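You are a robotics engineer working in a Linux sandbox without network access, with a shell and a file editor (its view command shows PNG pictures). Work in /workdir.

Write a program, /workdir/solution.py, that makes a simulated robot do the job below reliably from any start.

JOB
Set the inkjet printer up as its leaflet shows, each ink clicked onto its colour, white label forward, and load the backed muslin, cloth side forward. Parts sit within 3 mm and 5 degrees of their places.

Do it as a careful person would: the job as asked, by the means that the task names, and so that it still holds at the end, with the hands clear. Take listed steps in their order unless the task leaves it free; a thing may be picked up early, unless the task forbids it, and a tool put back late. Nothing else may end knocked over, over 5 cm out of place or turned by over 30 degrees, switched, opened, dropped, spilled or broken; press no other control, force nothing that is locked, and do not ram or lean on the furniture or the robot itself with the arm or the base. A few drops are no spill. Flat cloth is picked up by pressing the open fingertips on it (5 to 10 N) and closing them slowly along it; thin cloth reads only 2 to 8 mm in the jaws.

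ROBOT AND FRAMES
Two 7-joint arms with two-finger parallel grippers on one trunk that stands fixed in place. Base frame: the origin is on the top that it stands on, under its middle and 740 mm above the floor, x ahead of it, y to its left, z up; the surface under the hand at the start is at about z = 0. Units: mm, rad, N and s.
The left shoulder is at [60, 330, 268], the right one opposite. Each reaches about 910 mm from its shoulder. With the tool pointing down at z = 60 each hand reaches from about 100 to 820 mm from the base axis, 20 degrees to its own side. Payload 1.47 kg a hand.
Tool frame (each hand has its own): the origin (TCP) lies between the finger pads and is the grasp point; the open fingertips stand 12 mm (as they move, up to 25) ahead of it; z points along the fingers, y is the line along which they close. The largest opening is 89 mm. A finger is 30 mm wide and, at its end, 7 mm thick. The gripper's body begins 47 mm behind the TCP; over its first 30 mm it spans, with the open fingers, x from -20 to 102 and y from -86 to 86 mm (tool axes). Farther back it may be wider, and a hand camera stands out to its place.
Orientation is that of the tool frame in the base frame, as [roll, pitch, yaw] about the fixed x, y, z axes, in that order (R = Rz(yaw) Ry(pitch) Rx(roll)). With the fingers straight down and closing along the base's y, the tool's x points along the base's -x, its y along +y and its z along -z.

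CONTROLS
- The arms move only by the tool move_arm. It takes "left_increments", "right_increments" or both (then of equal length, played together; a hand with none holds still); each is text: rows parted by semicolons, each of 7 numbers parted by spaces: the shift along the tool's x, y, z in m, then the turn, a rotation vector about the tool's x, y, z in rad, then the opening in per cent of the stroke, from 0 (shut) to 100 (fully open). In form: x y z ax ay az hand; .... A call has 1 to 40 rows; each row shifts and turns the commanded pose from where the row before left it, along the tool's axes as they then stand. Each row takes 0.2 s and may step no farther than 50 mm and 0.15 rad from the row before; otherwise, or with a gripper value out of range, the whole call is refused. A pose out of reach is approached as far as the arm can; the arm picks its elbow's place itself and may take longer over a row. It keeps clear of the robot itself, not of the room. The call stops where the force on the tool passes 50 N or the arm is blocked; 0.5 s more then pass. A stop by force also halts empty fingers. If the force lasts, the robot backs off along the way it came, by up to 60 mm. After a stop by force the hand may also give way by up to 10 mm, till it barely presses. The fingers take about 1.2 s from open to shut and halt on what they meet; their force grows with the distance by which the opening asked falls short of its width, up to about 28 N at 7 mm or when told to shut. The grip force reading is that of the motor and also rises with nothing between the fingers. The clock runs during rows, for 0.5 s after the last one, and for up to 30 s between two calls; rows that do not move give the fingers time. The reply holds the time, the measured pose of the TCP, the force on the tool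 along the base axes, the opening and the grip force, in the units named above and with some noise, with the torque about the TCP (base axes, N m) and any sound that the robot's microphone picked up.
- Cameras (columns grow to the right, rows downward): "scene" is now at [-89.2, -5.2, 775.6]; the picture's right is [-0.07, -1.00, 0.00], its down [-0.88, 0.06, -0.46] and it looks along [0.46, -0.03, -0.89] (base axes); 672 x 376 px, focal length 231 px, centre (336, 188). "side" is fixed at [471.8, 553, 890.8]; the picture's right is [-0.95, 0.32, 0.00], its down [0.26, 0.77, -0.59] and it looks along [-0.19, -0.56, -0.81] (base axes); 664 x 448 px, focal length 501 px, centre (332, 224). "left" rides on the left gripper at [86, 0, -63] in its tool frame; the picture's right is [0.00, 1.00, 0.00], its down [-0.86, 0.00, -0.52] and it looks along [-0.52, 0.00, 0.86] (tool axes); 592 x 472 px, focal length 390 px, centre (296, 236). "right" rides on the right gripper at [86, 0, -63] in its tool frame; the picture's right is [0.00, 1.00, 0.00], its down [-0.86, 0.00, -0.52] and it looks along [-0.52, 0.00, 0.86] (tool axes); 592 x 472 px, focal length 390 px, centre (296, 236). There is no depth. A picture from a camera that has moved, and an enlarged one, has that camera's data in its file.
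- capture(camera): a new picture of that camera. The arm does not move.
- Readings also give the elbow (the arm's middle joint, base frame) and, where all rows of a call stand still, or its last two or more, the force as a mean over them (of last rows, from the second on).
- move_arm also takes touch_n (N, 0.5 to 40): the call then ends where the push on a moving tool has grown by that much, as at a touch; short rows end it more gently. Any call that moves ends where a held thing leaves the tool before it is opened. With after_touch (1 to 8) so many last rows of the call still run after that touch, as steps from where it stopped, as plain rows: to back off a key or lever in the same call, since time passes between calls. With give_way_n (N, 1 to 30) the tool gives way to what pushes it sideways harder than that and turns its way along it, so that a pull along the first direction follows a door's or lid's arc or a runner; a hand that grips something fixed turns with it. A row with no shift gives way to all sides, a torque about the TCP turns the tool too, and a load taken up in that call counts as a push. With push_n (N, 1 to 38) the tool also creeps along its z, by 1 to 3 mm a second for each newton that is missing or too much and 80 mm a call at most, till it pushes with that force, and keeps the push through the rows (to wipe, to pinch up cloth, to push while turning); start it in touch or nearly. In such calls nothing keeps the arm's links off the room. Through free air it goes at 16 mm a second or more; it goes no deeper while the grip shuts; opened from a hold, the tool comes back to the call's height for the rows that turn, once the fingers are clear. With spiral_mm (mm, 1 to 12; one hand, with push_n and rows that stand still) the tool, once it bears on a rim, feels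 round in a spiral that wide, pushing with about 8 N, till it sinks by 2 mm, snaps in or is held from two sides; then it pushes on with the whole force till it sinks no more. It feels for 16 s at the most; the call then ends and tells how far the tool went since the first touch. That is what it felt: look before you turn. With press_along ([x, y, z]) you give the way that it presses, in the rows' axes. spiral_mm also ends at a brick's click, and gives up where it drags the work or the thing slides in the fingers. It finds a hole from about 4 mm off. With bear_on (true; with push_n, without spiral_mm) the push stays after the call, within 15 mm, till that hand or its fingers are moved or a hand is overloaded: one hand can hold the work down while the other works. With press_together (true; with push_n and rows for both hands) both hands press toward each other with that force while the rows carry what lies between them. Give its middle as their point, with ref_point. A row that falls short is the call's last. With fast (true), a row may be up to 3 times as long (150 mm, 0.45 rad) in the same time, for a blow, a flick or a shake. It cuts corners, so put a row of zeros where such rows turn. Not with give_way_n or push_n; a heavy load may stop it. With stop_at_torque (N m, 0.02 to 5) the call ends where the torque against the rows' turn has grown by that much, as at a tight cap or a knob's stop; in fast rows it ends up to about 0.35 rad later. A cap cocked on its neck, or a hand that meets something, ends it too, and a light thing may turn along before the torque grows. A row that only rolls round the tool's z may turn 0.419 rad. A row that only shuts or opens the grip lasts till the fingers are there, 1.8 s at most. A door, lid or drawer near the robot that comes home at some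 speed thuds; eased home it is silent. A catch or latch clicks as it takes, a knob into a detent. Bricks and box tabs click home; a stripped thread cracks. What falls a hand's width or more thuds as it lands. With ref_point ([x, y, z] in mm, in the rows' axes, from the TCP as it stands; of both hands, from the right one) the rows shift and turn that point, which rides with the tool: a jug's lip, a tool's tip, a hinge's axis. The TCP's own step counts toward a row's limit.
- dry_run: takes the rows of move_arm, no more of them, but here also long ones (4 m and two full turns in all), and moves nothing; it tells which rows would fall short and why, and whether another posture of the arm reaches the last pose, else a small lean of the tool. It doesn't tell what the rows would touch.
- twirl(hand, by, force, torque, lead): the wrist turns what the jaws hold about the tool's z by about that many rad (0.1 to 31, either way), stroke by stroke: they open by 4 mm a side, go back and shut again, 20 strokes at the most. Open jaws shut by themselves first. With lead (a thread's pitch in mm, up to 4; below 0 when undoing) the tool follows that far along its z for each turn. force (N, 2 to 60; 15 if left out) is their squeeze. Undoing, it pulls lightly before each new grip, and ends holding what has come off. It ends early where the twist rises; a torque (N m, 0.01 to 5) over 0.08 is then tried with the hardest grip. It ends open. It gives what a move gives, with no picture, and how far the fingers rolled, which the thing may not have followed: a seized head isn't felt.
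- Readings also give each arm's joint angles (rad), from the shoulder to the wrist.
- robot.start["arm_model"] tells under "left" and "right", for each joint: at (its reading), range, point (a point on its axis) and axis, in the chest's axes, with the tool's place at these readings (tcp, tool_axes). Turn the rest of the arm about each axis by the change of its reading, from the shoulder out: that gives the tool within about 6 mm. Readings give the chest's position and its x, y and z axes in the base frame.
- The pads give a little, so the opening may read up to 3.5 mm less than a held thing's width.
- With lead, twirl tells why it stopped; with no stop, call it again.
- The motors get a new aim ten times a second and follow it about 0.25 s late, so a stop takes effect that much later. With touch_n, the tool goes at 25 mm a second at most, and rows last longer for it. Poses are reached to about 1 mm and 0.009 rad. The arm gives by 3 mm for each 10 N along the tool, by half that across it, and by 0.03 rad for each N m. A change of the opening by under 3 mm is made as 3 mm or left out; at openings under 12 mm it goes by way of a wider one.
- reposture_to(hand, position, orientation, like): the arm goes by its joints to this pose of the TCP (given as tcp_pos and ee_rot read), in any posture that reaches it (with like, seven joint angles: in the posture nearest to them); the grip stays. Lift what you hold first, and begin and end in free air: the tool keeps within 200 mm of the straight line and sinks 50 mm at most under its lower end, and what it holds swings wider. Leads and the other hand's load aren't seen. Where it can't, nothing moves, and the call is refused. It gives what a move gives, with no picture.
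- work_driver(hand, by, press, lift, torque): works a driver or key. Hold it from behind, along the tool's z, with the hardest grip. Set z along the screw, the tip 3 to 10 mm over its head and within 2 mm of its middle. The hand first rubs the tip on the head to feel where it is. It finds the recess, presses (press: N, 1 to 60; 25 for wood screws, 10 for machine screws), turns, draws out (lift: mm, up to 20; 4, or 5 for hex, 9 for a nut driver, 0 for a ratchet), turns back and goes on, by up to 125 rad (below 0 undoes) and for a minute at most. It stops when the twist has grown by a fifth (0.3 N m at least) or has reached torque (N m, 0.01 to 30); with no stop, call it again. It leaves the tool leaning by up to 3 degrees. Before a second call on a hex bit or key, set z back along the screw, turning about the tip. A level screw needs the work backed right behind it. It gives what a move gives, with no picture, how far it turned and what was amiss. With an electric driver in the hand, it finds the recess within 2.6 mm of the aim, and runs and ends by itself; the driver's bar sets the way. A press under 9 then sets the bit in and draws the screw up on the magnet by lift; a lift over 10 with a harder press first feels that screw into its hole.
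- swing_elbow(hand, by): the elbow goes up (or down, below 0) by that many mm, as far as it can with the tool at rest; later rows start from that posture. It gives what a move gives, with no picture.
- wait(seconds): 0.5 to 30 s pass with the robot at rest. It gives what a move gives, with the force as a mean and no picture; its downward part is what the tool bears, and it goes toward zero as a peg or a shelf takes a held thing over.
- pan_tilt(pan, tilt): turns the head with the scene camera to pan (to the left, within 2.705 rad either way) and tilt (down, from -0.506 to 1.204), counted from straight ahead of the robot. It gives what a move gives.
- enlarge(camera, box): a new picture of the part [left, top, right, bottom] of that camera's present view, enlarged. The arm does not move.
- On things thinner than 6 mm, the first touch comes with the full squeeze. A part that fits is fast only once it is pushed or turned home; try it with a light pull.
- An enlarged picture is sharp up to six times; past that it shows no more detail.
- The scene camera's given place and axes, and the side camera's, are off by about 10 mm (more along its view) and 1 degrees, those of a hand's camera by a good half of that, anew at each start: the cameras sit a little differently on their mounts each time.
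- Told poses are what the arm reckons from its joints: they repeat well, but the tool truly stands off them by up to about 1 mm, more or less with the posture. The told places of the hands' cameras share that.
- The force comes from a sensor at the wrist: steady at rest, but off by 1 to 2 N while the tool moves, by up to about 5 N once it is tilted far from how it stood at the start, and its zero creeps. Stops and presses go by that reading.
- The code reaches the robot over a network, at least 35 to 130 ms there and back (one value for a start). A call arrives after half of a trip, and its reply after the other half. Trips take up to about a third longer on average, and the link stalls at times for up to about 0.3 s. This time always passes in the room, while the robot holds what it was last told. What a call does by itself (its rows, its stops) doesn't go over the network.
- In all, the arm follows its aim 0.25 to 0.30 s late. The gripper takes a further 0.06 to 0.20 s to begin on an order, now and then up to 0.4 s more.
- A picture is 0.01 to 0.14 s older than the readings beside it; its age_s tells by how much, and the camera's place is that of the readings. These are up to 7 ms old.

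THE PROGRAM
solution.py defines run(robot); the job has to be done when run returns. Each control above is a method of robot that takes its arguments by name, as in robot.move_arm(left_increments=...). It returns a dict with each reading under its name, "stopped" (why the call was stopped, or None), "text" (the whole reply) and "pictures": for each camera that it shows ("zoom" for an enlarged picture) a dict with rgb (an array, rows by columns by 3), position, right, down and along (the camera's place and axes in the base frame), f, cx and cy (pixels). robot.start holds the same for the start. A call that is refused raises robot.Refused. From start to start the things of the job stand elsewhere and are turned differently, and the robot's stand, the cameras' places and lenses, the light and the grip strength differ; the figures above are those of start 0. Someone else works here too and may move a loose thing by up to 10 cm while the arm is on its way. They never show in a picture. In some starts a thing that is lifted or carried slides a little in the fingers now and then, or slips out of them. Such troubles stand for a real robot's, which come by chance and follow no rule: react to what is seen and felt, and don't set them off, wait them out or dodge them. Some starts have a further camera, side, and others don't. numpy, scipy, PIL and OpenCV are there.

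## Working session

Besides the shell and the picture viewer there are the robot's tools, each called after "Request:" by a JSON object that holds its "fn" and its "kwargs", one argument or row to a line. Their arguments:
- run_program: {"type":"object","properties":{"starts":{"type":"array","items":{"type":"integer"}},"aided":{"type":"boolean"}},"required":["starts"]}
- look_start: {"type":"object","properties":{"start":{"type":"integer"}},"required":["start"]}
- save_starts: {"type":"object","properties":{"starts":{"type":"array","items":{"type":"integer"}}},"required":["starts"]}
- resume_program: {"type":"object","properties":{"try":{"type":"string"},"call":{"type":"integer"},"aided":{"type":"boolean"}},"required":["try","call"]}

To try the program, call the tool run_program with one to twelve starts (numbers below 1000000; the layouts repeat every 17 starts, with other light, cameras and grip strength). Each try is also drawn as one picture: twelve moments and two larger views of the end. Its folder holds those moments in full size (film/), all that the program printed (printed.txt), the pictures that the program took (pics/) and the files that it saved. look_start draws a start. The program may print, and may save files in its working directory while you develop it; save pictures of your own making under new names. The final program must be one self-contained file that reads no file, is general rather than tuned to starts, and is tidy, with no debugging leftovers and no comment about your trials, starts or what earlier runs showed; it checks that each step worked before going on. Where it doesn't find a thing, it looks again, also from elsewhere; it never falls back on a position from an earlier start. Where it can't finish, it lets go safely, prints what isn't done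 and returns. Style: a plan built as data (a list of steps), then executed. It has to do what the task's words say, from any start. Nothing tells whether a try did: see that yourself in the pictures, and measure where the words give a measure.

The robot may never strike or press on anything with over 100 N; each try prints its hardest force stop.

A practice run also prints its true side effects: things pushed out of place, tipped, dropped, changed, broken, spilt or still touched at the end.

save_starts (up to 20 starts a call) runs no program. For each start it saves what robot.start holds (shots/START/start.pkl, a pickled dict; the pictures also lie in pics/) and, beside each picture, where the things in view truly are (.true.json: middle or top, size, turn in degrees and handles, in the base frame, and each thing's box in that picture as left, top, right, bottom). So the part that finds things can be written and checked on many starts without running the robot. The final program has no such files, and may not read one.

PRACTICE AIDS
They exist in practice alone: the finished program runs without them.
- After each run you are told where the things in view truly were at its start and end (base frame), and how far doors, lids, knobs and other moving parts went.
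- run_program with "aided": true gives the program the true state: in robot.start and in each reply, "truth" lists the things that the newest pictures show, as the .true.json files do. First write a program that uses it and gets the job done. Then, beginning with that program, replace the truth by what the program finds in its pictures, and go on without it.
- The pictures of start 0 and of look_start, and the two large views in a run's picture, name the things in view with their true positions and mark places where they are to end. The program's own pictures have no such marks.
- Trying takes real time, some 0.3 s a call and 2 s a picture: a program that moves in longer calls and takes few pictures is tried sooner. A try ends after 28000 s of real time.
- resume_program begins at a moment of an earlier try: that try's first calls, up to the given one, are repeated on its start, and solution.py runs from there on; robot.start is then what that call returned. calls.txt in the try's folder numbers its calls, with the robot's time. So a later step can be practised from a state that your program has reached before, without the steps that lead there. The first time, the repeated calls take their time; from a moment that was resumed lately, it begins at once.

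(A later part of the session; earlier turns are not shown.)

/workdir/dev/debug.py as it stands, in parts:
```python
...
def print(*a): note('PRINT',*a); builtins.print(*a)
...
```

Request:
{"fn": "run_program", "kwargs": {
  "starts": [17,18,19,20,21,22,23,24],
  "aided": true
}}

```text
start 17: the program ran to its end; ended at 5975 s after 2572 calls; force stops 0; side effects: none; picture: runs/017_start17/film.png
truly, at the start (base frame, mm): inkjet printer middle [305.0, -24.0, 48.0], turned 2.0 degrees; feed roller middle [436.0, -333.0, 22.0], turned -95.0 degrees; waste ink pad middle [154.0, -418.0, 22.0], turned -153.0 degrees; print head middle [371.0, -287.0, 17.0], turned -95.0 degrees; printer cover middle [282.0, 264.0, 16.0], turned -91.0 degrees; sheet support middle [445.0, 261.0, 59.0], turned -91.0 degrees; backed muslin sheet middle [397.0, 262.0, 80.0], turned -91.0 degrees; black ink cartridge middle [306.0, -252.0, 26.0], turned -95.0 degrees; grey ink cartridge middle [239.0, -246.0, 26.0], turned -95.0 degrees; blue ink cartridge middle [291.0, -282.0, 13.0], turned 62.0 degrees; pink ink cartridge middle [254.0, -473.0, 7.0], turned -66.0 degrees; yellow ink cartridge middle [294.0, -391.0, 26.0], turned -95.0 degrees; red ink cartridge middle [222.0, -373.0, 13.0], turned 95.0 degrees; green t-shirt middle [326.0, -612.0, 32.0], its own corners (two of the hem, then the upper outer ends) [[331.0, -691.0, 1.0], [322.0, -619.0, 1.0], [424.0, -562.0, 1.0], [249.0, -667.0, 1.0]], the middle of its top edge [348.0, -528.0, 5.0], 20% lying open; printer cover board middle [340.0, 263.0, 17.0], turned -91.0 degrees; printer leaflet middle [605.0, -342.0, 133.0], turned -90.0 degrees
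truly, at the end (base frame, mm): inkjet printer middle [305.0, -24.0, 48.0], turned 2.0 degrees; feed roller middle [305.0, -1.0, 66.0], turned 2.0 degrees; waste ink pad middle [154.0, -418.0, 22.0], turned -153.0 degrees; print head middle [370.0, -287.0, 17.0], turned -95.0 degrees; printer cover middle [282.0, 264.0, 16.0], turned -91.0 degrees; sheet support middle [445.0, 261.0, 59.0], turned -91.0 degrees; backed muslin sheet middle [397.0, 262.0, 80.0], turned -91.0 degrees; black ink cartridge middle [306.0, -252.0, 26.0], turned -95.0 degrees; grey ink cartridge middle [238.0, -246.0, 26.0], turned -95.0 degrees; blue ink cartridge middle [290.0, -282.0, 13.0], turned 115.0 degrees; pink ink cartridge middle [254.0, -473.0, 7.0], turned -66.0 degrees; yellow ink cartridge middle [294.0, -391.0, 26.0], turned -95.0 degrees; red ink cartridge middle [222.0, -373.0, 13.0], turned 133.0 degrees; green t-shirt middle [326.0, -612.0, 32.0], its own corners (two of the hem, then the upper outer ends) [[331.0, -691.0, 1.0], [322.0, -619.0, 1.0], [424.0, -562.0, 1.0], [249.0, -667.0, 1.0]], the middle of its top edge [348.0, -528.0, 5.0], 20% lying open; ink tank board middle [332.0, -324.0, 15.0], turned -95.0 degrees
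feed roller: the feed roller slipped out of the fingers
feed roller: the feed roller was not found
feed roller: the feed roller was not found
feed roller: the feed roller was not found
feed roller: the feed roller was not found
feed roller: the feed roller was not found
Stopped: the feed roller could not be put in its seat
Not done: feed roller, waste pad, print head, black ink, grey ink, blue ink, pink ink, yellow ink, red ink, cover, sheet support, muslin sheet

start 18: the program ran to its end; ended at 8504 s after 3619 calls; force stops 0; side effects: none; picture: runs/017_start18/film.png
truly, at the start (base frame, mm): inkjet printer middle [280.0, 166.0, 48.0], turned -90.0 degrees; feed roller middle [444.0, -126.0, 22.0], turned -89.0 degrees; waste ink pad middle [247.0, -130.0, 28.0], turned -8.0 degrees; print head middle [374.0, -88.0, 17.0], turned -89.0 degrees; printer cover middle [277.0, 470.0, 16.0], turned -90.0 degrees; sheet support middle [440.0, 470.0, 59.0], turned -90.0 degrees; backed muslin sheet middle [392.0, 470.0, 80.0], turned -90.0 degrees; black ink cartridge middle [306.0, -59.0, 26.0], turned -89.0 degrees; grey ink cartridge middle [170.0, -52.0, 7.0], turned -56.0 degrees; blue ink cartridge middle [308.0, -129.0, 26.0], turned -89.0 degrees; pink ink cartridge middle [121.0, -213.0, 7.0], turned 129.0 degrees; yellow ink cartridge middle [351.0, -209.0, 13.0], turned 19.0 degrees; red ink cartridge middle [239.0, -198.0, 13.0], turned 87.0 degrees; ink tank board middle [340.0, -129.0, 15.0], turned -89.0 degrees; printer leaflet middle [615.0, -152.0, 133.0], turned -90.0 degrees; printer cover board middle [335.0, 470.0, 17.0], turned -90.0 degrees
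truly, at the end (base frame, mm): inkjet printer middle [279.0, 166.0, 48.0], turned -90.0 degrees; feed roller middle [302.0, 165.0, 66.0], turned -90.0 degrees; waste ink pad middle [245.0, -130.0, 28.0], turned -8.0 degrees; print head middle [372.0, -88.0, 17.0], turned -89.0 degrees; printer cover middle [277.0, 470.0, 16.0], turned -90.0 degrees; sheet support middle [440.0, 470.0, 59.0], turned -90.0 degrees; backed muslin sheet middle [392.0, 470.0, 80.0], turned -90.0 degrees; black ink cartridge middle [304.0, -60.0, 26.0], turned -89.0 degrees; grey ink cartridge middle [168.0, -52.0, 7.0], turned -59.0 degrees; blue ink cartridge middle [306.0, -130.0, 26.0], turned -89.0 degrees; pink ink cartridge middle [121.0, -213.0, 7.0], turned 129.0 degrees; yellow ink cartridge middle [349.0, -209.0, 13.0], turned 77.0 degrees; red ink cartridge middle [237.0, -198.0, 13.0], turned 135.0 degrees; green t-shirt middle [326.0, -412.0, 32.0], its own corners (two of the hem, then the upper outer ends) [[331.0, -491.0, 1.0], [322.0, -419.0, 1.0], [424.0, -362.0, 1.0], [249.0, -467.0, 1.0]], the middle of its top edge [348.0, -328.0, 5.0], 20% lying open; printer cover board middle [335.0, 470.0, 17.0], turned -90.0 degrees
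feed roller: the feed roller slipped out of the fingers
feed roller: the feed roller slipped out of the fingers
feed roller: the feed roller was not found
feed roller: the feed roller was not found
feed roller: the fingers met something on their way to the feed roller
feed roller: the fingers missed the feed roller
feed roller: the feed roller was not found
feed roller: the feed roller was not found
feed roller: the feed roller was not found
feed roller: the feed roller was not found
feed roller: the feed roller was not found
feed roller: the feed roller was not found
feed roller: the feed roller was not found
Stopped: the feed roller could not be put in its seat
Not done: feed roller, waste pad, print head, black ink, grey ink, blue ink, pink ink, yellow ink, red ink, cover, sheet support, muslin sheet

start 19: the program ran to its end; ended at 1493 s after 987 calls; force stops 0; side effects: none; picture: runs/017_start19/film.png
truly, at the start (base frame, mm): inkjet printer middle [321.0, -27.0, 48.0], turned -85.0 degrees; feed roller middle [440.0, -330.0, 22.0], turned -90.0 degrees; waste ink pad middle [370.0, -400.0, 28.0], turned -90.0 degrees; print head middle [370.0, -290.0, 17.0], turned -90.0 degrees; printer cover middle [282.0, 272.0, 16.0], turned -91.0 degrees; sheet support middle [445.0, 269.0, 59.0], turned -91.0 degrees; backed muslin sheet middle [397.0, 270.0, 80.0], turned -91.0 degrees; black ink cartridge middle [303.0, -260.0, 26.0], turned -90.0 degrees; grey ink cartridge middle [151.0, -414.0, 7.0], turned 4.0 degrees; blue ink cartridge middle [303.0, -330.0, 26.0], turned -90.0 degrees; pink ink cartridge middle [293.0, -474.0, 20.0], turned 95.0 degrees; yellow ink cartridge middle [257.0, -371.0, 13.0], turned -21.0 degrees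; red ink cartridge middle [232.0, -258.0, 13.0], turned 82.0 degrees; printer leaflet middle [607.0, -331.0, 133.0], turned -92.0 degrees; ink tank board middle [335.0, -330.0, 15.0], turned -90.0 degrees; green t-shirt middle [326.0, -612.0, 32.0], its own corners (two of the hem, then the upper outer ends) [[331.0, -691.0, 1.0], [322.0, -619.0, 1.0], [424.0, -562.0, 1.0], [249.0, -667.0, 1.0]], the middle of its top edge [348.0, -528.0, 5.0], 20% lying open
truly, at the end (base frame, mm): inkjet printer middle [321.0, -27.0, 48.0], turned -85.0 degrees; feed roller middle [343.0, -25.0, 66.0], turned -85.0 degrees; waste ink pad middle [370.0, -400.0, 28.0], turned -90.0 degrees; print head middle [370.0, -290.0, 17.0], turned -90.0 degrees; printer cover middle [294.0, 276.0, 16.0], turned -91.0 degrees; sheet support middle [445.0, 269.0, 59.0], turned -91.0 degrees; backed muslin sheet middle [397.0, 270.0, 80.0], turned -91.0 degrees; black ink cartridge middle [303.0, -260.0, 26.0], turned -90.0 degrees; grey ink cartridge middle [151.0, -414.0, 7.0], turned 4.0 degrees; blue ink cartridge middle [303.0, -330.0, 26.0], turned -90.0 degrees; pink ink cartridge middle [293.0, -474.0, 20.0], turned 95.0 degrees; yellow ink cartridge middle [257.0, -371.0, 13.0], turned -95.0 degrees; red ink cartridge middle [232.0, -258.0, 13.0], turned 137.0 degrees; green t-shirt middle [326.0, -612.0, 32.0], its own corners (two of the hem, then the upper outer ends) [[331.0, -691.0, 1.0], [322.0, -619.0, 1.0], [424.0, -562.0, 1.0], [249.0, -667.0, 1.0]], the middle of its top edge [348.0, -528.0, 5.0], 20% lying open; ink tank board middle [335.0, -330.0, 15.0], turned -90.0 degrees
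feed roller: the feed roller slipped out of the fingers
feed roller: the fingers missed the feed roller
feed roller: the feed roller slipped out of the fingers
feed roller: the right hand has no clear way
feed roller: the right hand has no clear way
feed roller: the right hand has no clear way
feed roller: the right hand has no clear way
feed roller: the right hand has no clear way
feed roller: the right hand has no clear way
feed roller: the right hand has no clear way
feed roller: the right hand has no clear way
feed roller: the right hand has no clear way
feed roller: the right hand has no clear way
Stopped: the feed roller could not be put in its seat
Not done: feed roller, waste pad, print head, black ink, grey ink, blue ink, pink ink, yellow ink, red ink, cover, sheet support, muslin sheet

start 20: the program ran to its end; ended at 2017 s after 1005 calls; force stops 0; side effects: none; picture: runs/017_start20/film.png
truly, at the start (base frame, mm): inkjet printer middle [298.0, 161.0, 48.0], turned -91.0 degrees; feed roller middle [440.0, -130.0, 22.0], turned -90.0 degrees; waste ink pad middle [370.0, -200.0, 28.0], turned -90.0 degrees; print head middle [370.0, -90.0, 17.0], turned -90.0 degrees; printer cover middle [277.0, 470.0, 16.0], turned -90.0 degrees; sheet support middle [440.0, 470.0, 59.0], turned -90.0 degrees; backed muslin sheet middle [392.0, 470.0, 80.0], turned -90.0 degrees; black ink cartridge middle [303.0, -60.0, 26.0], turned -90.0 degrees; grey ink cartridge middle [102.0, -52.0, 7.0], turned 92.0 degrees; blue ink cartridge middle [307.0, -177.0, 13.0], turned -9.0 degrees; pink ink cartridge middle [254.0, -140.0, 13.0], turned 9.0 degrees; yellow ink cartridge middle [171.0, -232.0, 7.0], turned -129.0 degrees; red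 ink cartridge middle [234.0, -70.0, 13.0], turned 96.0 degrees; printer leaflet middle [599.0, -85.0, 133.0], turned -87.0 degrees; ink tank board middle [335.0, -130.0, 15.0], turned -90.0 degrees; printer cover board middle [335.0, 470.0, 17.0], turned -90.0 degrees
truly, at the end (base frame, mm): inkjet printer middle [298.0, 161.0, 48.0], turned -91.0 degrees; feed roller middle [321.0, 161.0, 66.0], turned -91.0 degrees; waste ink pad middle [370.0, -200.0, 28.0], turned -90.0 degrees; print head middle [370.0, -90.0, 17.0], turned -90.0 degrees; printer cover middle [277.0, 470.0, 16.0], turned -90.0 degrees; sheet support middle [440.0, 470.0, 59.0], turned -90.0 degrees; backed muslin sheet middle [392.0, 470.0, 80.0], turned -90.0 degrees; black ink cartridge middle [303.0, -60.0, 26.0], turned -90.0 degrees; grey ink cartridge middle [102.0, -52.0, 7.0], turned 92.0 degrees; blue ink cartridge middle [307.0, -177.0, 13.0], turned -169.0 degrees; pink ink cartridge middle [254.0, -140.0, 13.0], turned -173.0 degrees; yellow ink cartridge middle [171.0, -232.0, 7.0], turned -129.0 degrees; red ink cartridge middle [234.0, -70.0, 13.0], turned 171.0 degrees; green t-shirt middle [326.0, -412.0, 32.0], its own corners (two of the hem, then the upper outer ends) [[331.0, -491.0, 1.0], [322.0, -419.0, 1.0], [424.0, -362.0, 1.0], [249.0, -467.0, 1.0]], the middle of its top edge [348.0, -328.0, 5.0], 20% lying open; printer cover board middle [335.0, 470.0, 17.0], turned -90.0 degrees
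feed roller: the feed roller is no longer where it was
feed roller: no grip fits the feed roller where it lies
feed roller: no grip fits the feed roller where it lies
feed roller: no grip fits the feed roller where it lies
feed roller: no grip fits the feed roller where it lies
feed roller: no grip fits the feed roller where it lies
feed roller: no grip fits the feed roller where it lies
feed roller: no grip fits the feed roller where it lies
feed roller: no grip fits the feed roller where it lies
feed roller: the feed roller was not found
Stopped: the feed roller could not be put in its seat
Not done: feed roller, waste pad, print head, black ink, grey ink, blue ink, pink ink, yellow ink, red ink, cover, sheet support, muslin sheet

start 21: the program ran to its end; ended at 734 s after 386 calls; force stops 0; side effects: none; picture: runs/017_start21/film.png
truly, at the start (base frame, mm): inkjet printer middle [338.0, -40.0, 48.0], turned -88.0 degrees; feed roller middle [440.0, -330.0, 22.0], turned -90.0 degrees; waste ink pad middle [369.0, -421.0, 28.0], turned -139.0 degrees; print head middle [370.0, -290.0, 17.0], turned -90.0 degrees; printer cover middle [278.0, 268.0, 16.0], turned -89.0 degrees; sheet support middle [441.0, 270.0, 59.0], turned -89.0 degrees; backed muslin sheet middle [394.0, 269.0, 80.0], turned -89.0 degrees; black ink cartridge middle [313.0, -250.0, 13.0], turned -157.0 degrees; grey ink cartridge middle [233.0, -288.0, 13.0], turned -72.0 degrees; blue ink cartridge middle [303.0, -330.0, 26.0], turned -90.0 degrees; pink ink cartridge middle [109.0, -503.0, 7.0], turned -44.0 degrees; yellow ink cartridge middle [280.0, -429.0, 13.0], turned 103.0 degrees; red ink cartridge middle [232.0, -395.0, 13.0], turned 21.0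 degrees; printer leaflet middle [590.0, -351.0, 133.0], turned -89.0 degrees; ink tank board middle [335.0, -330.0, 15.0], turned -90.0 degrees; green t-shirt middle [326.0, -612.0, 32.0], its own corners (two of the hem, then the upper outer ends) [[331.0, -691.0, 1.0], [322.0, -619.0, 1.0], [424.0, -562.0, 1.0], [249.0, -667.0, 1.0]], the middle of its top edge [348.0, -528.0, 5.0], 20% lying open
truly, at the end (base frame, mm): inkjet printer middle [338.0, -40.0, 48.0], turned -88.0 degrees; feed roller middle [360.0, -39.0, 66.0], turned -88.0 degrees; waste ink pad middle [369.0, -421.0, 28.0], turned -139.0 degrees; print head middle [370.0, -290.0, 17.0], turned -90.0 degrees; printer cover middle [278.0, 268.0, 16.0], turned -89.0 degrees; sheet support middle [441.0, 270.0, 59.0], turned -89.0 degrees; backed muslin sheet middle [394.0, 269.0, 80.0], turned -89.0 degrees; black ink cartridge middle [312.0, -250.0, 13.0], turned -170.0 degrees; grey ink cartridge middle [232.0, -288.0, 13.0], turned -117.0 degrees; blue ink cartridge middle [303.0, -330.0, 26.0], turned -90.0 degrees; pink ink cartridge middle [109.0, -503.0, 7.0], turned -44.0 degrees; yellow ink cartridge middle [280.0, -429.0, 13.0], turned -161.0 degrees; red ink cartridge middle [232.0, -395.0, 13.0], turned 53.0 degrees; printer cover board middle [336.0, 269.0, 17.0], turned -89.0 degrees
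feed roller: no grip fits the feed roller where it lies
feed roller: the right hand fell short: None
feed roller: the left hand has no clear way
feed roller: the left hand has no clear way
feed roller: the left hand has no clear way
feed roller: the left hand has no clear way
feed roller: the left hand has no clear way
feed roller: the left hand has no clear way
feed roller: the left hand has no clear way
feed roller: the left hand has no clear way
feed roller: the left hand has no clear way
feed roller: the left hand has no clear way
Stopped: the feed roller could not be put in its seat
Not done: feed roller, waste pad, print head, black ink, grey ink, blue ink, pink ink, yellow ink, red ink, cover, sheet support, muslin sheet

start 22: the program ran to its end; ended at 2941 s after 1393 calls; force stops 0; side effects: none; picture: runs/017_start22/film.png
truly, at the start (base frame, mm): inkjet printer middle [307.0, 48.0, 48.0], turned -14.0 degrees; feed roller middle [440.0, -230.0, 22.0], turned -90.0 degrees; waste ink pad middle [232.0, -322.0, 28.0], turned -109.0 degrees; print head middle [370.0, -190.0, 17.0], turned -90.0 degrees; printer cover middle [276.0, 368.0, 16.0], turned -96.0 degrees; sheet support middle [438.0, 352.0, 59.0], turned -96.0 degrees; backed muslin sheet middle [391.0, 356.0, 80.0], turned -96.0 degrees; black ink cartridge middle [269.0, -176.0, 13.0], turned -58.0 degrees; grey ink cartridge middle [213.0, -237.0, 26.0], turned -9.0 degrees; blue ink cartridge middle [292.0, -260.0, 13.0], turned 88.0 degrees; pink ink cartridge middle [246.0, -256.0, 13.0], turned -10.0 degrees; yellow ink cartridge middle [328.0, -321.0, 13.0], turned 88.0 degrees; red ink cartridge middle [64.0, -224.0, 7.0], turned -87.0 degrees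; ink tank board middle [335.0, -230.0, 15.0], turned -90.0 degrees; printer cover board middle [333.0, 362.0, 17.0], turned -96.0 degrees; printer leaflet middle [609.0, -188.0, 133.0], turned -92.0 degrees
truly, at the end (base frame, mm): inkjet printer middle [307.0, 48.0, 48.0], turned -14.0 degrees; feed roller middle [312.0, 70.0, 66.0], turned -14.0 degrees; waste ink pad middle [232.0, -322.0, 28.0], turned -109.0 degrees; print head middle [370.0, -190.0, 17.0], turned -90.0 degrees; printer cover middle [276.0, 368.0, 16.0], turned -96.0 degrees; sheet support middle [438.0, 352.0, 59.0], turned -96.0 degrees; backed muslin sheet middle [391.0, 356.0, 80.0], turned -96.0 degrees; black ink cartridge middle [269.0, -176.0, 13.0], turned -99.0 degrees; grey ink cartridge middle [213.0, -237.0, 26.0], turned -9.0 degrees; blue ink cartridge middle [292.0, -260.0, 13.0], turned 159.0 degrees; pink ink cartridge middle [246.0, -256.0, 13.0], turned -81.0 degrees; yellow ink cartridge middle [328.0, -321.0, 13.0], turned 159.0 degrees; red ink cartridge middle [64.0, -224.0, 7.0], turned -87.0 degrees; green t-shirt middle [326.0, -512.0, 32.0], its own corners (two of the hem, then the upper outer ends) [[331.0, -591.0, 1.0], [322.0, -519.0, 1.0], [424.0, -462.0, 1.0], [249.0, -567.0, 1.0]], the middle of its top edge [348.0, -428.0, 5.0], 20% lying open; printer cover board middle [333.0, 362.0, 17.0], turned -96.0 degrees
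feed roller: no grip fits the feed roller where it lies
feed roller: no grip fits the feed roller where it lies
feed roller: the fingers missed the feed roller
feed roller: the fingers missed the feed roller
feed roller: the feed roller was not found
feed roller: no grip fits the feed roller where it lies
feed roller: no grip fits the feed roller where it lies
feed roller: no grip fits the feed roller where it lies
feed roller: no grip fits the feed roller where it lies
feed roller: no grip fits the feed roller where it lies
feed roller: no grip fits the feed roller where it lies
Stopped: the feed roller could not be put in its seat
Not done: feed roller, waste pad, print head, black ink, grey ink, blue ink, pink ink, yellow ink, red ink, cover, sheet support, muslin sheet

start 23: the program ran to its end; ended at 5631 s after 2334 calls; force stops 0; side effects: none; picture: runs/017_start23/film.png
truly, at the start (base frame, mm): inkjet printer middle [257.0, -179.0, 48.0], turned -85.0 degrees; feed roller middle [390.0, -480.0, 22.0], turned -90.0 degrees; waste ink pad middle [320.0, -550.0, 28.0], turned -90.0 degrees; print head middle [300.0, -459.0, 17.0], turned -180.0 degrees; printer cover middle [227.0, 120.0, 16.0], turned -90.0 degrees; sheet support middle [390.0, 120.0, 59.0], turned -90.0 degrees; backed muslin sheet middle [342.0, 120.0, 80.0], turned -90.0 degrees; black ink cartridge middle [253.0, -410.0, 26.0], turned -90.0 degrees; grey ink cartridge middle [160.0, -433.0, 26.0], turned -2.0 degrees; blue ink cartridge middle [238.0, -525.0, 13.0], turned -28.0 degrees; pink ink cartridge middle [189.0, -565.0, 13.0], turned 0.0 degrees; yellow ink cartridge middle [188.0, -501.0, 13.0], turned 66.0 degrees; red ink cartridge middle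 [83.0, -616.0, 7.0], turned -102.0 degrees; green t-shirt middle [276.0, -762.0, 32.0], its own corners (two of the hem, then the upper outer ends) [[280.0, -841.0, 1.0], [272.0, -769.0, 1.0], [374.0, -713.0, 1.0], [199.0, -817.0, 1.0]], the middle of its top edge [298.0, -678.0, 5.0], 20% lying open; printer cover board middle [285.0, 120.0, 17.0], turned -90.0 degrees; ink tank board middle [285.0, -480.0, 15.0], turned -90.0 degrees
truly, at the end (base frame, mm): inkjet printer middle [257.0, -179.0, 48.0], turned -85.0 degrees; feed roller middle [279.0, -177.0, 66.0], turned -84.0 degrees; waste ink pad middle [320.0, -550.0, 28.0], turned -90.0 degrees; print head middle [300.0, -459.0, 17.0], turned -180.0 degrees; printer cover middle [227.0, 120.0, 16.0], turned -90.0 degrees; sheet support middle [390.0, 120.0, 59.0], turned -90.0 degrees; backed muslin sheet middle [342.0, 120.0, 80.0], turned -90.0 degrees; black ink cartridge middle [253.0, -410.0, 26.0], turned -90.0 degrees; grey ink cartridge middle [160.0, -433.0, 26.0], turned -2.0 degrees; blue ink cartridge middle [238.0, -525.0, 13.0], turned -101.0 degrees; pink ink cartridge middle [189.0, -565.0, 13.0], turned -104.0 degrees; yellow ink cartridge middle [188.0, -501.0, 13.0], turned 159.0 degrees; red ink cartridge middle [83.0, -616.0, 7.0], turned -102.0 degrees; ink tank board middle [285.0, -480.0, 15.0], turned -90.0 degrees; printer leaflet middle [547.0, -462.0, 133.0], turned -93.0 degrees
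feed roller: no grip fits the feed roller where it lies
feed roller: no grip fits the feed roller where it lies
feed roller: no grip fits the feed roller where it lies
feed roller: no grip fits the feed roller where it lies
feed roller: the feed roller was not found
feed roller: no grip fits the feed roller where it lies
feed roller: the fingers missed the feed roller
feed roller: no grip fits the feed roller where it lies
feed roller: the feed roller was not found
feed roller: no grip fits the feed roller where it lies
feed roller: the feed roller was not found
feed roller: no grip fits the feed roller where it lies
feed roller: no grip fits the feed roller where it lies
Stopped: the feed roller could not be put in its seat
Not done: feed roller, waste pad, print head, black ink, grey ink, blue ink, pink ink, yellow ink, red ink, cover, sheet support, muslin sheet

start 24: the program ran to its end; ended at 6126 s after 2793 calls; force stops 0; side effects: none; picture: runs/017_start24/film.png
truly, at the start (base frame, mm): inkjet printer middle [311.0, 148.0, 48.0], turned -174.0 degrees; feed roller middle [460.0, -130.0, 22.0], turned -90.0 degrees; waste ink pad middle [202.0, -295.0, 22.0], turned -94.0 degrees; print head middle [390.0, -90.0, 17.0], turned -90.0 degrees; printer cover middle [285.0, 453.0, 16.0], turned -82.0 degrees; sheet support middle [446.0, 475.0, 59.0], turned -82.0 degrees; backed muslin sheet middle [399.0, 469.0, 80.0], turned -82.0 degrees; black ink cartridge middle [338.0, -67.0, 13.0], turned -9.0 degrees; grey ink cartridge middle [77.0, -183.0, 7.0], turned -35.0 degrees; blue ink cartridge middle [323.0, -130.0, 26.0], turned -90.0 degrees; pink ink cartridge middle [293.0, -170.0, 13.0], turned 30.0 degrees; yellow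 ink cartridge middle [365.0, -222.0, 13.0], turned 0.0 degrees; red ink cartridge middle [88.0, -54.0, 7.0], turned 130.0 degrees; ink tank board middle [355.0, -130.0, 15.0], turned -90.0 degrees; printer leaflet middle [609.0, -150.0, 133.0], turned -91.0 degrees; printer cover board middle [342.0, 461.0, 17.0], turned -82.0 degrees
truly, at the end (base frame, mm): inkjet printer middle [311.0, 148.0, 48.0], turned -175.0 degrees; feed roller middle [315.0, 125.0, 66.0], turned -174.0 degrees; waste ink pad middle [202.0, -295.0, 22.0], turned -94.0 degrees; print head middle [390.0, -90.0, 17.0], turned -90.0 degrees; printer cover middle [285.0, 453.0, 16.0], turned -82.0 degrees; sheet support middle [446.0, 475.0, 59.0], turned -82.0 degrees; backed muslin sheet middle [399.0, 469.0, 80.0], turned -82.0 degrees; black ink cartridge middle [338.0, -67.0, 13.0], turned -150.0 degrees; grey ink cartridge middle [77.0, -183.0, 7.0], turned -35.0 degrees; blue ink cartridge middle [323.0, -130.0, 26.0], turned -90.0 degrees; pink ink cartridge middle [293.0, -170.0, 13.0], turned 52.0 degrees; yellow ink cartridge middle [365.0, -222.0, 13.0], turned -42.0 degrees; red ink cartridge middle [88.0, -54.0, 7.0], turned 130.0 degrees; green t-shirt middle [326.0, -412.0, 32.0], its own corners (two of the hem, then the upper outer ends) [[330.0, -491.0, 1.0], [322.0, -419.0, 1.0], [424.0, -363.0, 1.0], [249.0, -467.0, 1.0]], the middle of its top edge [348.0, -328.0, 5.0], 20% lying open; printer cover board middle [342.0, 461.0, 17.0], turned -82.0 degrees
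feed roller: the feed roller slipped out of the fingers
feed roller: the feed roller was not found
feed roller: the feed roller slipped out of the fingers
feed roller: the fingers missed the feed roller
feed roller: the feed roller slipped out of the fingers
feed roller: the feed roller was not found
feed roller: the feed roller slipped out of the fingers
feed roller: the feed roller slipped out of the fingers
feed roller: the feed roller was not found
feed roller: the feed roller was not found
feed roller: the fingers missed the feed roller
feed roller: the feed roller is no longer where it was
feed roller: the fingers missed the feed roller
Stopped: the feed roller could not be put in its seat
Not done: feed roller, waste pad, print head, black ink, grey ink, blue ink, pink ink, yellow ink, red ink, cover, sheet support, muslin sheet
```

```bash
cd /workdir; head -60 runs/017_start21/log.txt | cut -c1-170 | tail -32; echo; grep -n "hold\|host\|insert\|advance" runs/017_start23/log.txt | head -12 | cut -c1-170
```

```text
126 218s inspected print head (370.7,-289.1,17.0|-90/0) 0.94 ~print [0.71 0.88 0. ]
130 223s view ink cartridge (107.9,-501.8,7.0|72/90) 0.89 o15 ~pink i[-1.11 1.24 0. ]
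134 229s view ink cartridge (109.0,-501.8,7.0|-82/90) 0.90 o16 ~pink i[ 0.02 1.18 -0. ]
134 229s marks [-0.01 0.47 0.03 0. -0.03 0.01 -0.01 -0.02]
134 229s inspected ink cartridge (109.0,-501.8,7.0|-92/90) 0.90 ~pink i[-0.05 1.16 -0. ]
137 233s view ink cartridge (231.9,-393.8,13.0|-100/90) 0.87 o17 ~red in[-0.12 1.19 0. ]
140 236s view ink cartridge (232.8,-393.9,13.0|-153/90) 0.84 o18 ~red in[0.75 1.11 0. ]
140 236s marks [-0.05 0.14 0.01 0. 0.03 0.94 nan nan]
140 236s inspected ink cartridge (232.7,-393.9,13.0|-75/90) 0.84 ~red in[0.74 1.15 0. ]
143 240s view ink cartridge (232.2,-287.8,13.0|32/90) 0.87 o19 ~grey i[-0.8 0.21 0. ]
146 243s view ink cartridge (232.9,-287.6,13.0|176/90) 0.90 o20 ~grey i[-0.05 0.42 0. ]
146 243s marks [-0.07 0.49 -0.06 0.03 0.01 -0. nan nan]
146 243s inspected ink cartridge (233.0,-287.6,13.0|7/90) 0.90 ~grey i[-0.02 0.44 0. ]
149 246s view ink cartridge (312.4,-248.3,13.0|177/90) 0.87 o21 ~black [-0.63 1.74 0. ]
152 251s view ink cartridge (313.9,-249.3,13.0|113/90) 0.88 o22 ~black [0.86 0.67 0. ]
152 251s marks [ 0.03 0.64 0.07 -0.04 -0.06 -0.09 -0.03 -0.04]
152 251s inspected ink cartridge (313.8,-249.3,13.0|-127/90) 0.88 ~black [0.77 0.69 0. ]
155 254s view ink cartridge (279.8,-429.0,13.0|36/90) 0.88 o23 ~yellow[-0.23 -0.05 0. ]
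158 259s view ink cartridge (280.4,-428.3,13.0|-0/90) 0.92 o24 ~yellow[0.42 0.69 0. ]
158 259s marks [ 0.06 0.39 -0.02 -0.02 -0.07 0.04 0.04 -0.02]
158 259s inspected ink cartridge (280.4,-428.3,13.0|175/90) 0.92 ~yellow[0.44 0.69 0. ]
161 262s view ink cartridge (303.1,-329.2,26.0|90/0) 0.88 o25 ~blue i[0.11 0.83 0. ]
164 267s view ink cartridge (303.4,-329.5,26.0|90/0) 0.91 o26 ~blue i[0.4 0.47 0. ]
164 267s marks [-0.01 0.62 -0.17 0.1 nan nan 0.02 -0.07]
164 267s inspected ink cartridge (303.4,-329.5,26.0|-90/0) 0.91 ~blue i[0.45 0.48 0. ]
169 274s view cover (280.3,268.5,15.5|-89/0) 0.92 o27 ~printe[ 2.35 0.54 -0.5 ]
172 278s view cover (280.1,268.3,15.5|-89/0) 0.93 o28 ~printe[ 2.11 0.25 -0.5 ]
172 278s inspected cover (280.1,268.3,15.5|-89/0) 0.93 ~printe[ 2.11 0.25 -0.5 ]
175 281s view sheet support (442.3,270.8,58.5|-89/0) 0.87 o29 ~sheet [ 1.27 0.84 -0.5 ]
178 285s view sheet support (442.8,270.4,58.5|-89/0) 0.92 o30 ~sheet [ 1.82 0.44 -0.5 ]
178 285s inspected sheet support (442.8,270.4,58.5|-89/0) 0.92 ~sheet [ 1.82 0.44 -0.5 ]
181 287s view muslin sheet (396.6,270.9,80.0|-89/0) 0.73 o31 ~backed[ 2.64 1.87 -0. ]

66:185 311s advance feed roller None 322.28 -43.81 5.44
68:212 344s hold feed roller (280.1,-176.5,136.5|-85/0) 0.79 o34 [-0.3 0.2 0.3|0.0 -0.5 -0.0] ~feed r[0.14 0.52 0.49]
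69:212 344s host printer (257.4,-178.2,-0.0|-85/0) 0.76 o35 [-0.8 -1.0 -0.0|0.0 -0.0 -0.0] ~inkjet[ 0.39 0.76 -48. ]
70:218 352s hold feed roller (278.4,-177.4,86.7|-85/0) 0.80 o36 [0.2 -0.1 -0.3|-0.0 0.0 0.0] ~feed r[-0.56 0.58 0.66]
71:218 352s host printer (257.0,-178.1,-0.0|-84/0) 0.84 o37 [-0.2 -0.4 0.0|0.0 -0.0 0.1] ~inkjet[ 0.02 0.9 -48. ]
72:223 360s insert (0, 0) -0.04 [0.3 -0.2 0.3|-0.1 -0.3 0.3] [-1.0, 0.8, 0.3]
126:526 1117s advance feed roller None 337.42 -58.92 5.36
159:686 1525s advance feed roller None 345.19 -58.49 5.67
166:692 1532s advance feed roller None 341.31 -58.90 174.48
173:698 1539s advance feed roller None 338.92 -58.64 5.54
252:1141 2672s advance feed roller None 337.89 -58.09 5.69
275:1241 2906s advance feed roller None 5.31 15.86 179.75
```

```bash
cd /workdir; sed -n 72,100p runs/017_start23/log.txt | cut -c1-170; for s in 17 18 19 20 21 22 24; do echo == $s; grep -A4 -m1 " insert " runs/017_start$s/log.txt | cut -c1-150; done
```

```text
223 360s insert (0, 0) -0.04 [0.3 -0.2 0.3|-0.1 -0.3 0.3] [-1.0, 0.8, 0.3]
226 364s STATE feed roller
230 369s view feed roller (280.1,-176.9,66.4|-84/0) 0.80 o38 ~feed r[1.11 0.13 0.4 ]
233 373s view feed roller (279.9,-176.9,68.0|-84/0) 0.72 o39 ~feed r[0.9 0.07 2.04]
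233 373s marks [ 0.79 -0.86]
242 383s spotted (235.6,-1.5,14.0|0/0) 0.46
245 404s view feed roller (236.0,-1.6,14.0|-0/0) 0.36 o40 ~printe[ 9.02 -121.65 -2. ]
248 408s view feed roller (278.1,-1.9,14.0|180/0) 0.32 o41 ~printe[ -6.91 -121.93 -3. ]
251 413s view feed roller (278.4,-1.5,14.0|0/0) 0.37 o42 ~printe[ -6.62 -121.54 -3. ]
251 413s spotted (302.0,-183.9,95.8|94/0) 0.45
254 436s view feed roller (302.7,-184.8,96.1|93/0) 0.29 o43 ~feed r[23.66 -7.78 30.09]
257 441s view feed roller (302.1,-182.2,93.2|-85/0) 0.40 o44 ~feed r[23.12 -5.25 27.16]
260 445s view feed roller (303.7,-225.9,92.9|-87/0) 0.26 o45 ~feed r[ 24.69 -48.87 26.92]
260 445s spotted (172.4,-186.1,100.8|-85/0) 0.44
263 467s view feed roller (173.3,-229.5,101.3|-87/0) 0.29 o46 ~inkjet[-83.67 -50.45 53.29]
266 470s view feed roller (165.7,-146.4,98.1|95/0) 0.39 o47 ~inkjet[-91.34 32.62 50.05]
269 476s view feed roller (173.5,-230.5,98.1|-85/0) 0.33 o48 ~inkjet[-83.49 -51.5 50.12]
312 529s spotted (304.3,-167.4,100.9|-85/0) 0.47
317 568s view feed roller (303.9,-167.6,98.0|-85/1) 0.50 o49 ~feed r[24.85 9.37 32.02]
320 572s view feed roller (302.2,-167.7,95.2|96/3) 0.44 o50 ~feed r[23.17 9.3 29.25]
323 577s view feed roller (309.4,-210.4,101.0|96/0) 0.29 o51 ~feed r[ 30.43 -33.35 34.97]
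361 652s REFUSED reposture_to it found no way there; nothing moved
361 652s refused swing [-1.51, -0.55, 0.02, 2.39, -0.11, 1.14, 0.64] [-1.53, -1.62, -0.01, 2.79, 0.16, 1.63, -0.45] [ 67.57 -687.22 297.13] [ 105.36 -470.9 304.38]
365 664s spotted (157.1,135.5,14.0|-90/0) 0.49
370 700s view feed roller (158.1,134.7,10.7|90/0) 0.42 o52 ~printe[-68.88 14.66 -5.3 ]
373 704s view feed roller (155.9,134.7,8.3|90/0) 0.48 o53 ~printe[-71.15 14.68 -7.74]
376 709s view feed roller (155.5,135.7,7.7|-90/0) 0.50 o54 ~printe[-71.45 15.7 -8.26]
376 709s spotted (157.4,113.9,14.0|90/0) 0.45
379 741s view feed roller (153.9,108.5,10.8|-91/6) 0.43 o55 ~printe[-73.13 -11.45 -5.18]
== 17
218 336s insert (0, 0) 0.90 [0.1 -0.2 1.2|0.1 0.0 0.0] [0.4, -0.2, -0.3]
221 340s STATE feed roller
225 344s view feed roller (304.7,-0.9,66.0|2/0) 0.67 o38 ~feed r[ 0.7 1.12 -0.02]
228 348s view feed roller (304.6,-0.8,66.1|2/0) 0.67 o39 ~feed r[0.63 1.17 0.15]
228 348s marks [ 0.69 -0.82]
== 18
239 370s insert (0, 0) 0.09 [0.2 -0.5 0.4|-0.2 -0.1 0.1] [-0.3, 0.0, -0.6]
242 373s STATE feed roller
248 383s view feed roller (300.3,166.2,67.0|90/0) 0.66 o41 ~feed r[-0.72 0.25 1.04]
251 387s view feed roller (300.1,165.9,66.3|-90/0) 0.70 o42 ~feed r[-0.87 -0.1 0.27]
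251 387s marks [ 0.98 -0.98]
== 19
263 388s insert (0, 0) 0.05 [-0.1 -0.2 0.4|0.1 0.0 -0.1] [0.5, 0.6, -1.1]
266 391s STATE feed roller
270 395s view feed roller (343.5,-25.3,66.4|-84/0) 0.78 o44 ~feed r[ 0.52 -0.26 0.35]
273 399s view feed roller (343.6,-25.3,66.8|-84/0) 0.82 o45 ~feed r[ 0.56 -0.3 0.79]
273 399s marks [ 0.89 -0.88]
== 20
218 332s insert (0, 0) 0.71 [-0.6 0.2 1.0|0.0 -0.2 -0.1] [0.8, -0.1, -1.1]
221 336s STATE feed roller
227 344s view feed roller (319.8,161.8,66.1|-91/0) 0.67 o39 ~feed r[-1.24 0.78 0.14]
230 348s view feed roller (320.2,161.7,66.6|-91/0) 0.74 o40 ~feed r[-0.8 0.7 0.6]
230 348s marks [ 0.82 -0.82]
== 21
222 340s insert (0, 0) 0.39 [-0.5 0.3 0.7|-0.2 -0.0 0.2] [0.6, 0.7, 0.9]
225 344s STATE feed roller
229 348s view feed roller (361.1,-38.4,66.0|-88/0) 0.78 o38 ~feed r[1.06 0.58 0.05]
232 352s view feed roller (360.9,-38.4,66.0|-88/0) 0.80 o39 ~feed r[0.87 0.56 0.01]
232 352s marks [ 0.82 -0.79]
== 22
217 341s insert (0, 0) -0.11 [0.5 0.0 0.2|-0.2 0.3 -0.1] [-0.4, -0.9, 0.9]
220 346s STATE feed roller
224 350s view feed roller (314.9,70.8,65.8|-14/0) 0.68 o38 ~feed r[ 1.93 0.78 -0.16]
227 354s view feed roller (314.7,70.8,66.1|-14/0) 0.68 o39 ~feed r[1.74 0.8 0.12]
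227 354s marks [ 0.83 -0.88]
== 24
230 355s insert (0, 0) 0.49 [0.2 -0.2 0.8|0.1 -0.1 -0.2] [0.1, 0.2, 1.9]
233 359s STATE feed roller
237 364s view feed roller (313.3,125.5,66.0|-175/0) 0.65 o43 ~feed r[ 0.32 -0.52 0.04]
240 368s view feed roller (313.4,125.5,65.7|-175/0) 0.68 o44 ~feed r[ 0.4 -0.48 -0.31]
240 368s marks [ 1.14 -1.07]
```

```bash
cd /workdir; for s in 17 18 19 20 21 22 23 24; do echo $s $(stat -c %y runs/017_start$s/o001.jpg | cut -c12-19) $(stat -c %y runs/017_start$s/log.txt| cut -c12-19) $(tail -1 runs/017_start$s/log.txt); done; du -sh runs; df -h /workdir | tail -1; nproc; for s in 19 21; do echo == $s; grep -B6 -m1 "no clear way" runs/017_start$s/log.txt | cut -c1-190; done
```

```text
17 14:36:30 17:31:23 2572 5975s END cpu 3899.59
18 14:37:19 18:36:58 3619 8504s END cpu 5907.06
19 14:37:15 15:08:39 987 1493s END cpu 364.25
20 14:37:18 15:39:48 1005 2017s END cpu 1120.90
21 14:36:49 14:55:02 385 734s END cpu 310.35
22 14:37:17 16:08:06 1393 2941s END cpu 1734.67
23 14:37:11 17:19:47 2320 5630s END cpu 3608.66
24 14:37:02 17:32:23 2793 6126s END cpu 3826.15
2.7G	runs
/dev/vda        252G  4.1G   78G   6% /
2
== 19
482 837s view feed roller (210.7,332.5,5.6|88/1) 0.45 o67 ~printe[-71.28 60.53 -10.38]
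485 840s view feed roller (209.3,291.8,7.4|-91/0) 0.50 o68 ~printe[-72.65 19.84 -8.63]
485 840s marks [ 0.08 -0.04]
485 840s inspected feed roller (209.1,292.4,6.7|-91/0) 0.50 ~printe[-72.86 20.41 -9.31]
485 840s advance feed roller None 344.44 -59.31 7.21
499 860s hover cover (281.6,270.3,15.5|-91/0) 0.82 o69 right [-0. -0.2 -0.98] ~printe[-0.38 -1.66 -0.5 ]
508 873s PRINT feed roller: the right hand has no clear way
== 21
375 691s advance feed roller None 363.21 -57.50 1.29
379 702s REFUSED reposture_to it found no way there; nothing moved
379 702s refused swing [0.29, -0.05, -0.01, 1.79, -0.01, 1.4, -0.11] [1.34, 0.68, -0.0, 1.4, -0.0, 1.06, -0.23] [ 505.6 -201.78 334.92] [207.11 290.61 113.73]
380 710s PRINT feed roller: the right hand fell short: None
380 710s STATE feed roller
380 710s advance feed roller None 363.21 -57.50 1.29
380 710s PRINT feed roller: the left hand has no clear way
```

```bash
cd /workdir; for s in 17 18 19 24; do echo == $s; grep -B3 "slipped" runs/017_start$s/log.txt | cut -c1-190 | head -12; done; for s in 17 18 19 20 21 22 23 24; do grep -m2 "camera printer" runs/017_start$s/log.txt | cut -c1-140 | sed 's/ o[0-9]*//g'; done
```

```text
== 17
255 418s advance feed roller None 5.09 10.94 0.11
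267 436s hover feed roller (308.7,-4.4,76.9|2/0) 0.50 o46 left [-0. -0. -1.] ~feed r[ 4.68 -2.44 10.94]
276 448s EVENT move_arm stopped in row 3 (left hand): the held thing left the tool; the commanded pose is now the measured one None
276 448s PRINT feed roller: the feed roller slipped out of the fingers
== 18
175 280s advance feed roller None 325.83 -43.94 1.21
185 293s hover feed roller (443.6,-126.9,22.1|-89/0) 0.85 o33 right [ 0. 0. -1.] ~feed r[-0.42 -0.89 0.07]
194 306s EVENT move_arm stopped in row 5 (right hand): the held thing left the tool; the commanded pose is now the measured one None
194 306s PRINT feed roller: the feed roller slipped out of the fingers
--
347 599s advance feed roller None 6.69 8.32 0.33
355 608s hover feed roller (295.0,167.2,74.3|-90/0) 0.39 o54 left [-0.01 0.34 -0.94] ~feed r[-6.02 1.21 8.32]
364 620s EVENT move_arm stopped in row 3 (left hand): the held thing left the tool; the commanded pose is now the measured one None
364 620s PRINT feed roller: the feed roller slipped out of the fingers
== 19
192 297s advance feed roller None 319.39 -44.52 5.28
202 310s hover feed roller (440.7,-330.5,21.5|-90/0) 0.76 o36 right [-0. -0. -1.] ~feed r[ 0.71 -0.45 -0.5 ]
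211 322s EVENT move_arm stopped in row 5 (right hand): the held thing left the tool; the commanded pose is now the measured one None
211 322s PRINT feed roller: the feed roller slipped out of the fingers
--
331 508s advance feed roller None 3.61 8.02 0.05
339 516s hover feed roller (339.3,-22.4,74.0|-85/0) 0.45 o54 right [-0. -0. -1.] ~feed r[-3.74 2.63 8.02]
348 528s EVENT move_arm stopped in row 3 (right hand): the held thing left the tool; the commanded pose is now the measured one None
348 528s PRINT feed roller: the feed roller slipped out of the fingers
== 24
351 591s host printer (311.6,146.8,0.0|-174/0) 0.79 o58 [-0.1 0.1 0.0|0.0 -0.0 0.1] ~inkjet[ 0.64 -1.21 -48. ]
357 599s hold feed roller (312.8,124.6,86.8|-174/0) 0.32 o59 [0.2 0.2 -0.3|-0.0 -0.2 0.0] ~feed r[ 0.79 -0.42 0.76]
357 599s host printer (311.5,146.9,0.0|-174/0) 0.85 o60 [0.1 -0.1 0.0|0.0 -0.0 0.1] ~inkjet[ 0.49 -1.12 -48. ]
362 606s PRINT feed roller: the feed roller slipped out of the fingers
--
844 1721s advance feed roller None 4.23 8.52 0.13
852 1730s hover feed roller (315.5,129.1,74.5|-175/0) 0.48 o117 left [ 0. -0. -1.] ~feed r[3.55 3.11 8.51]
861 1742s EVENT move_arm stopped in row 3 (left hand): the held thing left the tool; the commanded pose is now the measured one None
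861 1742s PRINT feed roller: the feed roller slipped out of the fingers
--
1058 2149s advance feed roller None 4.59 8.52 0.10
1066 2160s hover feed roller (316.6,129.9,74.5|-174/0) 0.40 o143 left [ 0.01 -0.01 -1. ] ~feed r[3.58 3.92 8.52]
85 157s camera printer (305.5,-22.4,0.0|2/0) [-4.0 -2.2 9.0|0.5 0.1 -0.2] ~inkjet[ 0.49 1.57 -48. ]
100 179s camera printer (306.5,-22.8,0.0|2/0) [-0.9 0.5 0.1|-0.1 -0.6 0.4] ~inkjet[ 1.53 1.2 -48. ]
84 160s camera printer (279.0,165.3,0.0|-90/0) [0.3 2.5 -1.3|0.3 -0.3 -0.1] ~inkjet[ -1.05 -0.66 -48. ]
99 182s camera printer (278.6,166.0,0.0|-90/0) [1.9 5.9 4.9|0.1 0.0 0.6] ~inkjet[ -1.43 -0. -48. ]
84 159s camera printer (321.7,-27.4,0.0|-84/0) [-7.1 -0.5 1.1|-0.3 -0.5 0.5] ~inkjet[ 0.73 -0.39 -48. ]
100 182s camera printer (320.9,-28.2,0.0|-85/0) [1.5 -4.8 8.2|0.2 -0.2 -0.0] ~inkjet[ -0.05 -1.2 -48. ]
84 157s camera printer (298.1,160.7,0.0|-91/0) [4.8 0.8 -6.2|-0.0 -0.2 -0.1] ~inkjet[ 0.08 -0.25 -48. ]
99 178s camera printer (297.7,162.0,0.0|-91/0) [4.1 -0.6 -5.0|-0.4 0.4 -0.8] ~inkjet[ -0.34 1.01 -48. ]
88 166s camera printer (338.6,-39.7,0.0|-88/0) [1.6 -4.0 1.2|0.2 -0.8 -0.4] ~inkjet[ 0.61 0.28 -48. ]
103 188s camera printer (339.2,-40.0,0.0|-88/0) [-4.2 -0.7 0.8|0.1 -0.8 -0.3] ~inkjet[ 1.17 0.02 -48. ]
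83 161s camera printer (306.3,49.9,0.0|-14/0) [-0.1 -3.1 -6.0|-0.3 -1.0 0.3] ~inkjet[ -0.65 1.92 -48. ]
99 183s camera printer (308.2,48.8,0.0|-14/0) [4.5 3.1 -7.7|0.5 0.8 0.2] ~inkjet[ 1.16 0.78 -48. ]
89 174s camera printer (257.3,-179.3,0.0|-85/0) [-0.2 -4.1 6.5|-0.0 -0.3 -0.1] ~inkjet[ 0.32 -0.27 -48. ]
104 199s camera printer (258.4,-178.9,0.0|-85/0) [3.2 -2.6 1.2|0.4 -0.2 0.1] ~inkjet[ 1.45 0.08 -48. ]
85 159s camera printer (311.5,147.4,0.0|-174/0) [-2.3 4.1 2.2|0.6 -0.6 0.6] ~inkjet[ 0.55 -0.65 -48. ]
100 181s camera printer (311.7,146.8,0.0|-174/0) [-2.8 2.4 -8.8|0.1 -0.2 -0.5] ~inkjet[ 0.7 -1.17 -48. ]
```

```bash
cd /workdir; ls runs/017_start19 | grep -v "^o[0-9]\|^state"; sed -n 498,520p runs/017_start19/calls.txt | cut -c1-200; grep -A8 -m1 "no clear way" runs/017_start19/log.txt | cut -c1-160; sed -n 372,386p runs/017_start21/calls.txt | cut -c1-220; python3 - <<'EOF'
import re,glob,collections
import numpy as np
T=collections.defaultdict(list);F=collections.defaultdict(list)
for f in glob.glob('/workdir/runs/01[2-7]*/log.txt'):
    for l in open(f):
        m=re.match(r'\d+ \d+s inspected (.*?) \(.*\) ([\d.]+) ~(.*?)\[(.*)\]',l)
        if m:
            e=np.linalg.norm([float(v) for v in m[4].split()])
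            (T if e<4 else F)[m[1]].append(float(m[2]))
for k in T: print(k,len(T[k]),np.percentile(T[k],[0,5,25,50]).round(2),'false',len(F[k]),np.round(sorted(F[k])[-8:],2))
EOF
```

```text
calls.txt
film
film.png
log.txt
pics
printed.txt
solution.py
498 860.4 s move_arm
499 860.5 s capture
500 861.3 s move_arm
501 862.1 s move_arm
502 862.9 s move_arm
503 863.6 s move_arm
504 863.7 s dry_run
505 869.1 s move_arm
506 870.3 s move_arm
507 871.3 s move_arm
508 872.9 s move_arm
509 874.0 s reposture_to
510 875.0 s wait
511 875.9 s move_arm
512 876.7 s move_arm
513 877.5 s move_arm
514 878.3 s move_arm
515 878.3 s capture
516 879.6 s move_arm
517 881.2 s move_arm
518 882.1 s move_arm
519 883.7 s move_arm
520 887.5 s move_arm
508 873s PRINT feed roller: the right hand has no clear way
515 878s hold cover (280.7,271.0,84.2|-91/0) 0.37 o70 [-0.1 -0.5 -0.9|-0.0 -0.0 0.0] ~printe[-1.29 -1.01 -0.76]
521 890s down cover (282.1,269.8,14.6|-91/0) -0.86 ~printe[-1.89 -1.21 -1.36]
524 894s STATE feed roller
531 903s view cover (286.7,277.4,30.3|-91/0) 0.89 o71 ~printe[ 2.71 6.4 14.29]
534 907s view cover (283.6,270.2,15.5|-91/0) 0.92 o72 ~printe[-0.4 -0.81 -0.5 ]
534 907s inspected cover (283.6,270.2,15.5|-91/0) 0.92 ~printe[-0.4 -0.81 -0.5 ]
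534 907s advance feed roller None 344.44 -59.31 7.21
548 928s hover cover (283.3,269.9,15.5|-91/0) 0.82 o73 right [ 0. -0.21 -0.98] ~printe[-0.69 -1.08 -0.5 ]
372 688.6 s reposture_to
373 689.7 s wait
374 690.9 s move_arm
375 691.0 s enlarge
376 696.6 s reposture_to
377 697.7 s wait
378 699.0 s move_arm
379 701.7 s reposture_to
380 710.0 s move_arm
381 729.2 s move_arm
382 730.0 s move_arm
383 731.7 s reposture_to
384 732.8 s wait
385 733.9 s move_arm
feed roller 17 [0.64 0.66 0.68 0.7 ] false 60 [0.56 0.56 0.56 0.57 0.57 0.58 0.59 0.59]
waste pad 27 [0.8  0.84 0.86 0.89] false 0 []
print head 41 [0.76 0.79 0.82 0.84] false 0 []
ink cartridge 128 [0.54 0.68 0.8  0.86] false 1 [0.61]
cover 22 [0.88 0.88 0.9  0.92] false 0 []
sheet support 13 [0.86 0.87 0.89 0.91] false 0 []
muslin sheet 11 [0.76 0.78 0.82 0.85] false 2 [0.76 0.78]
```

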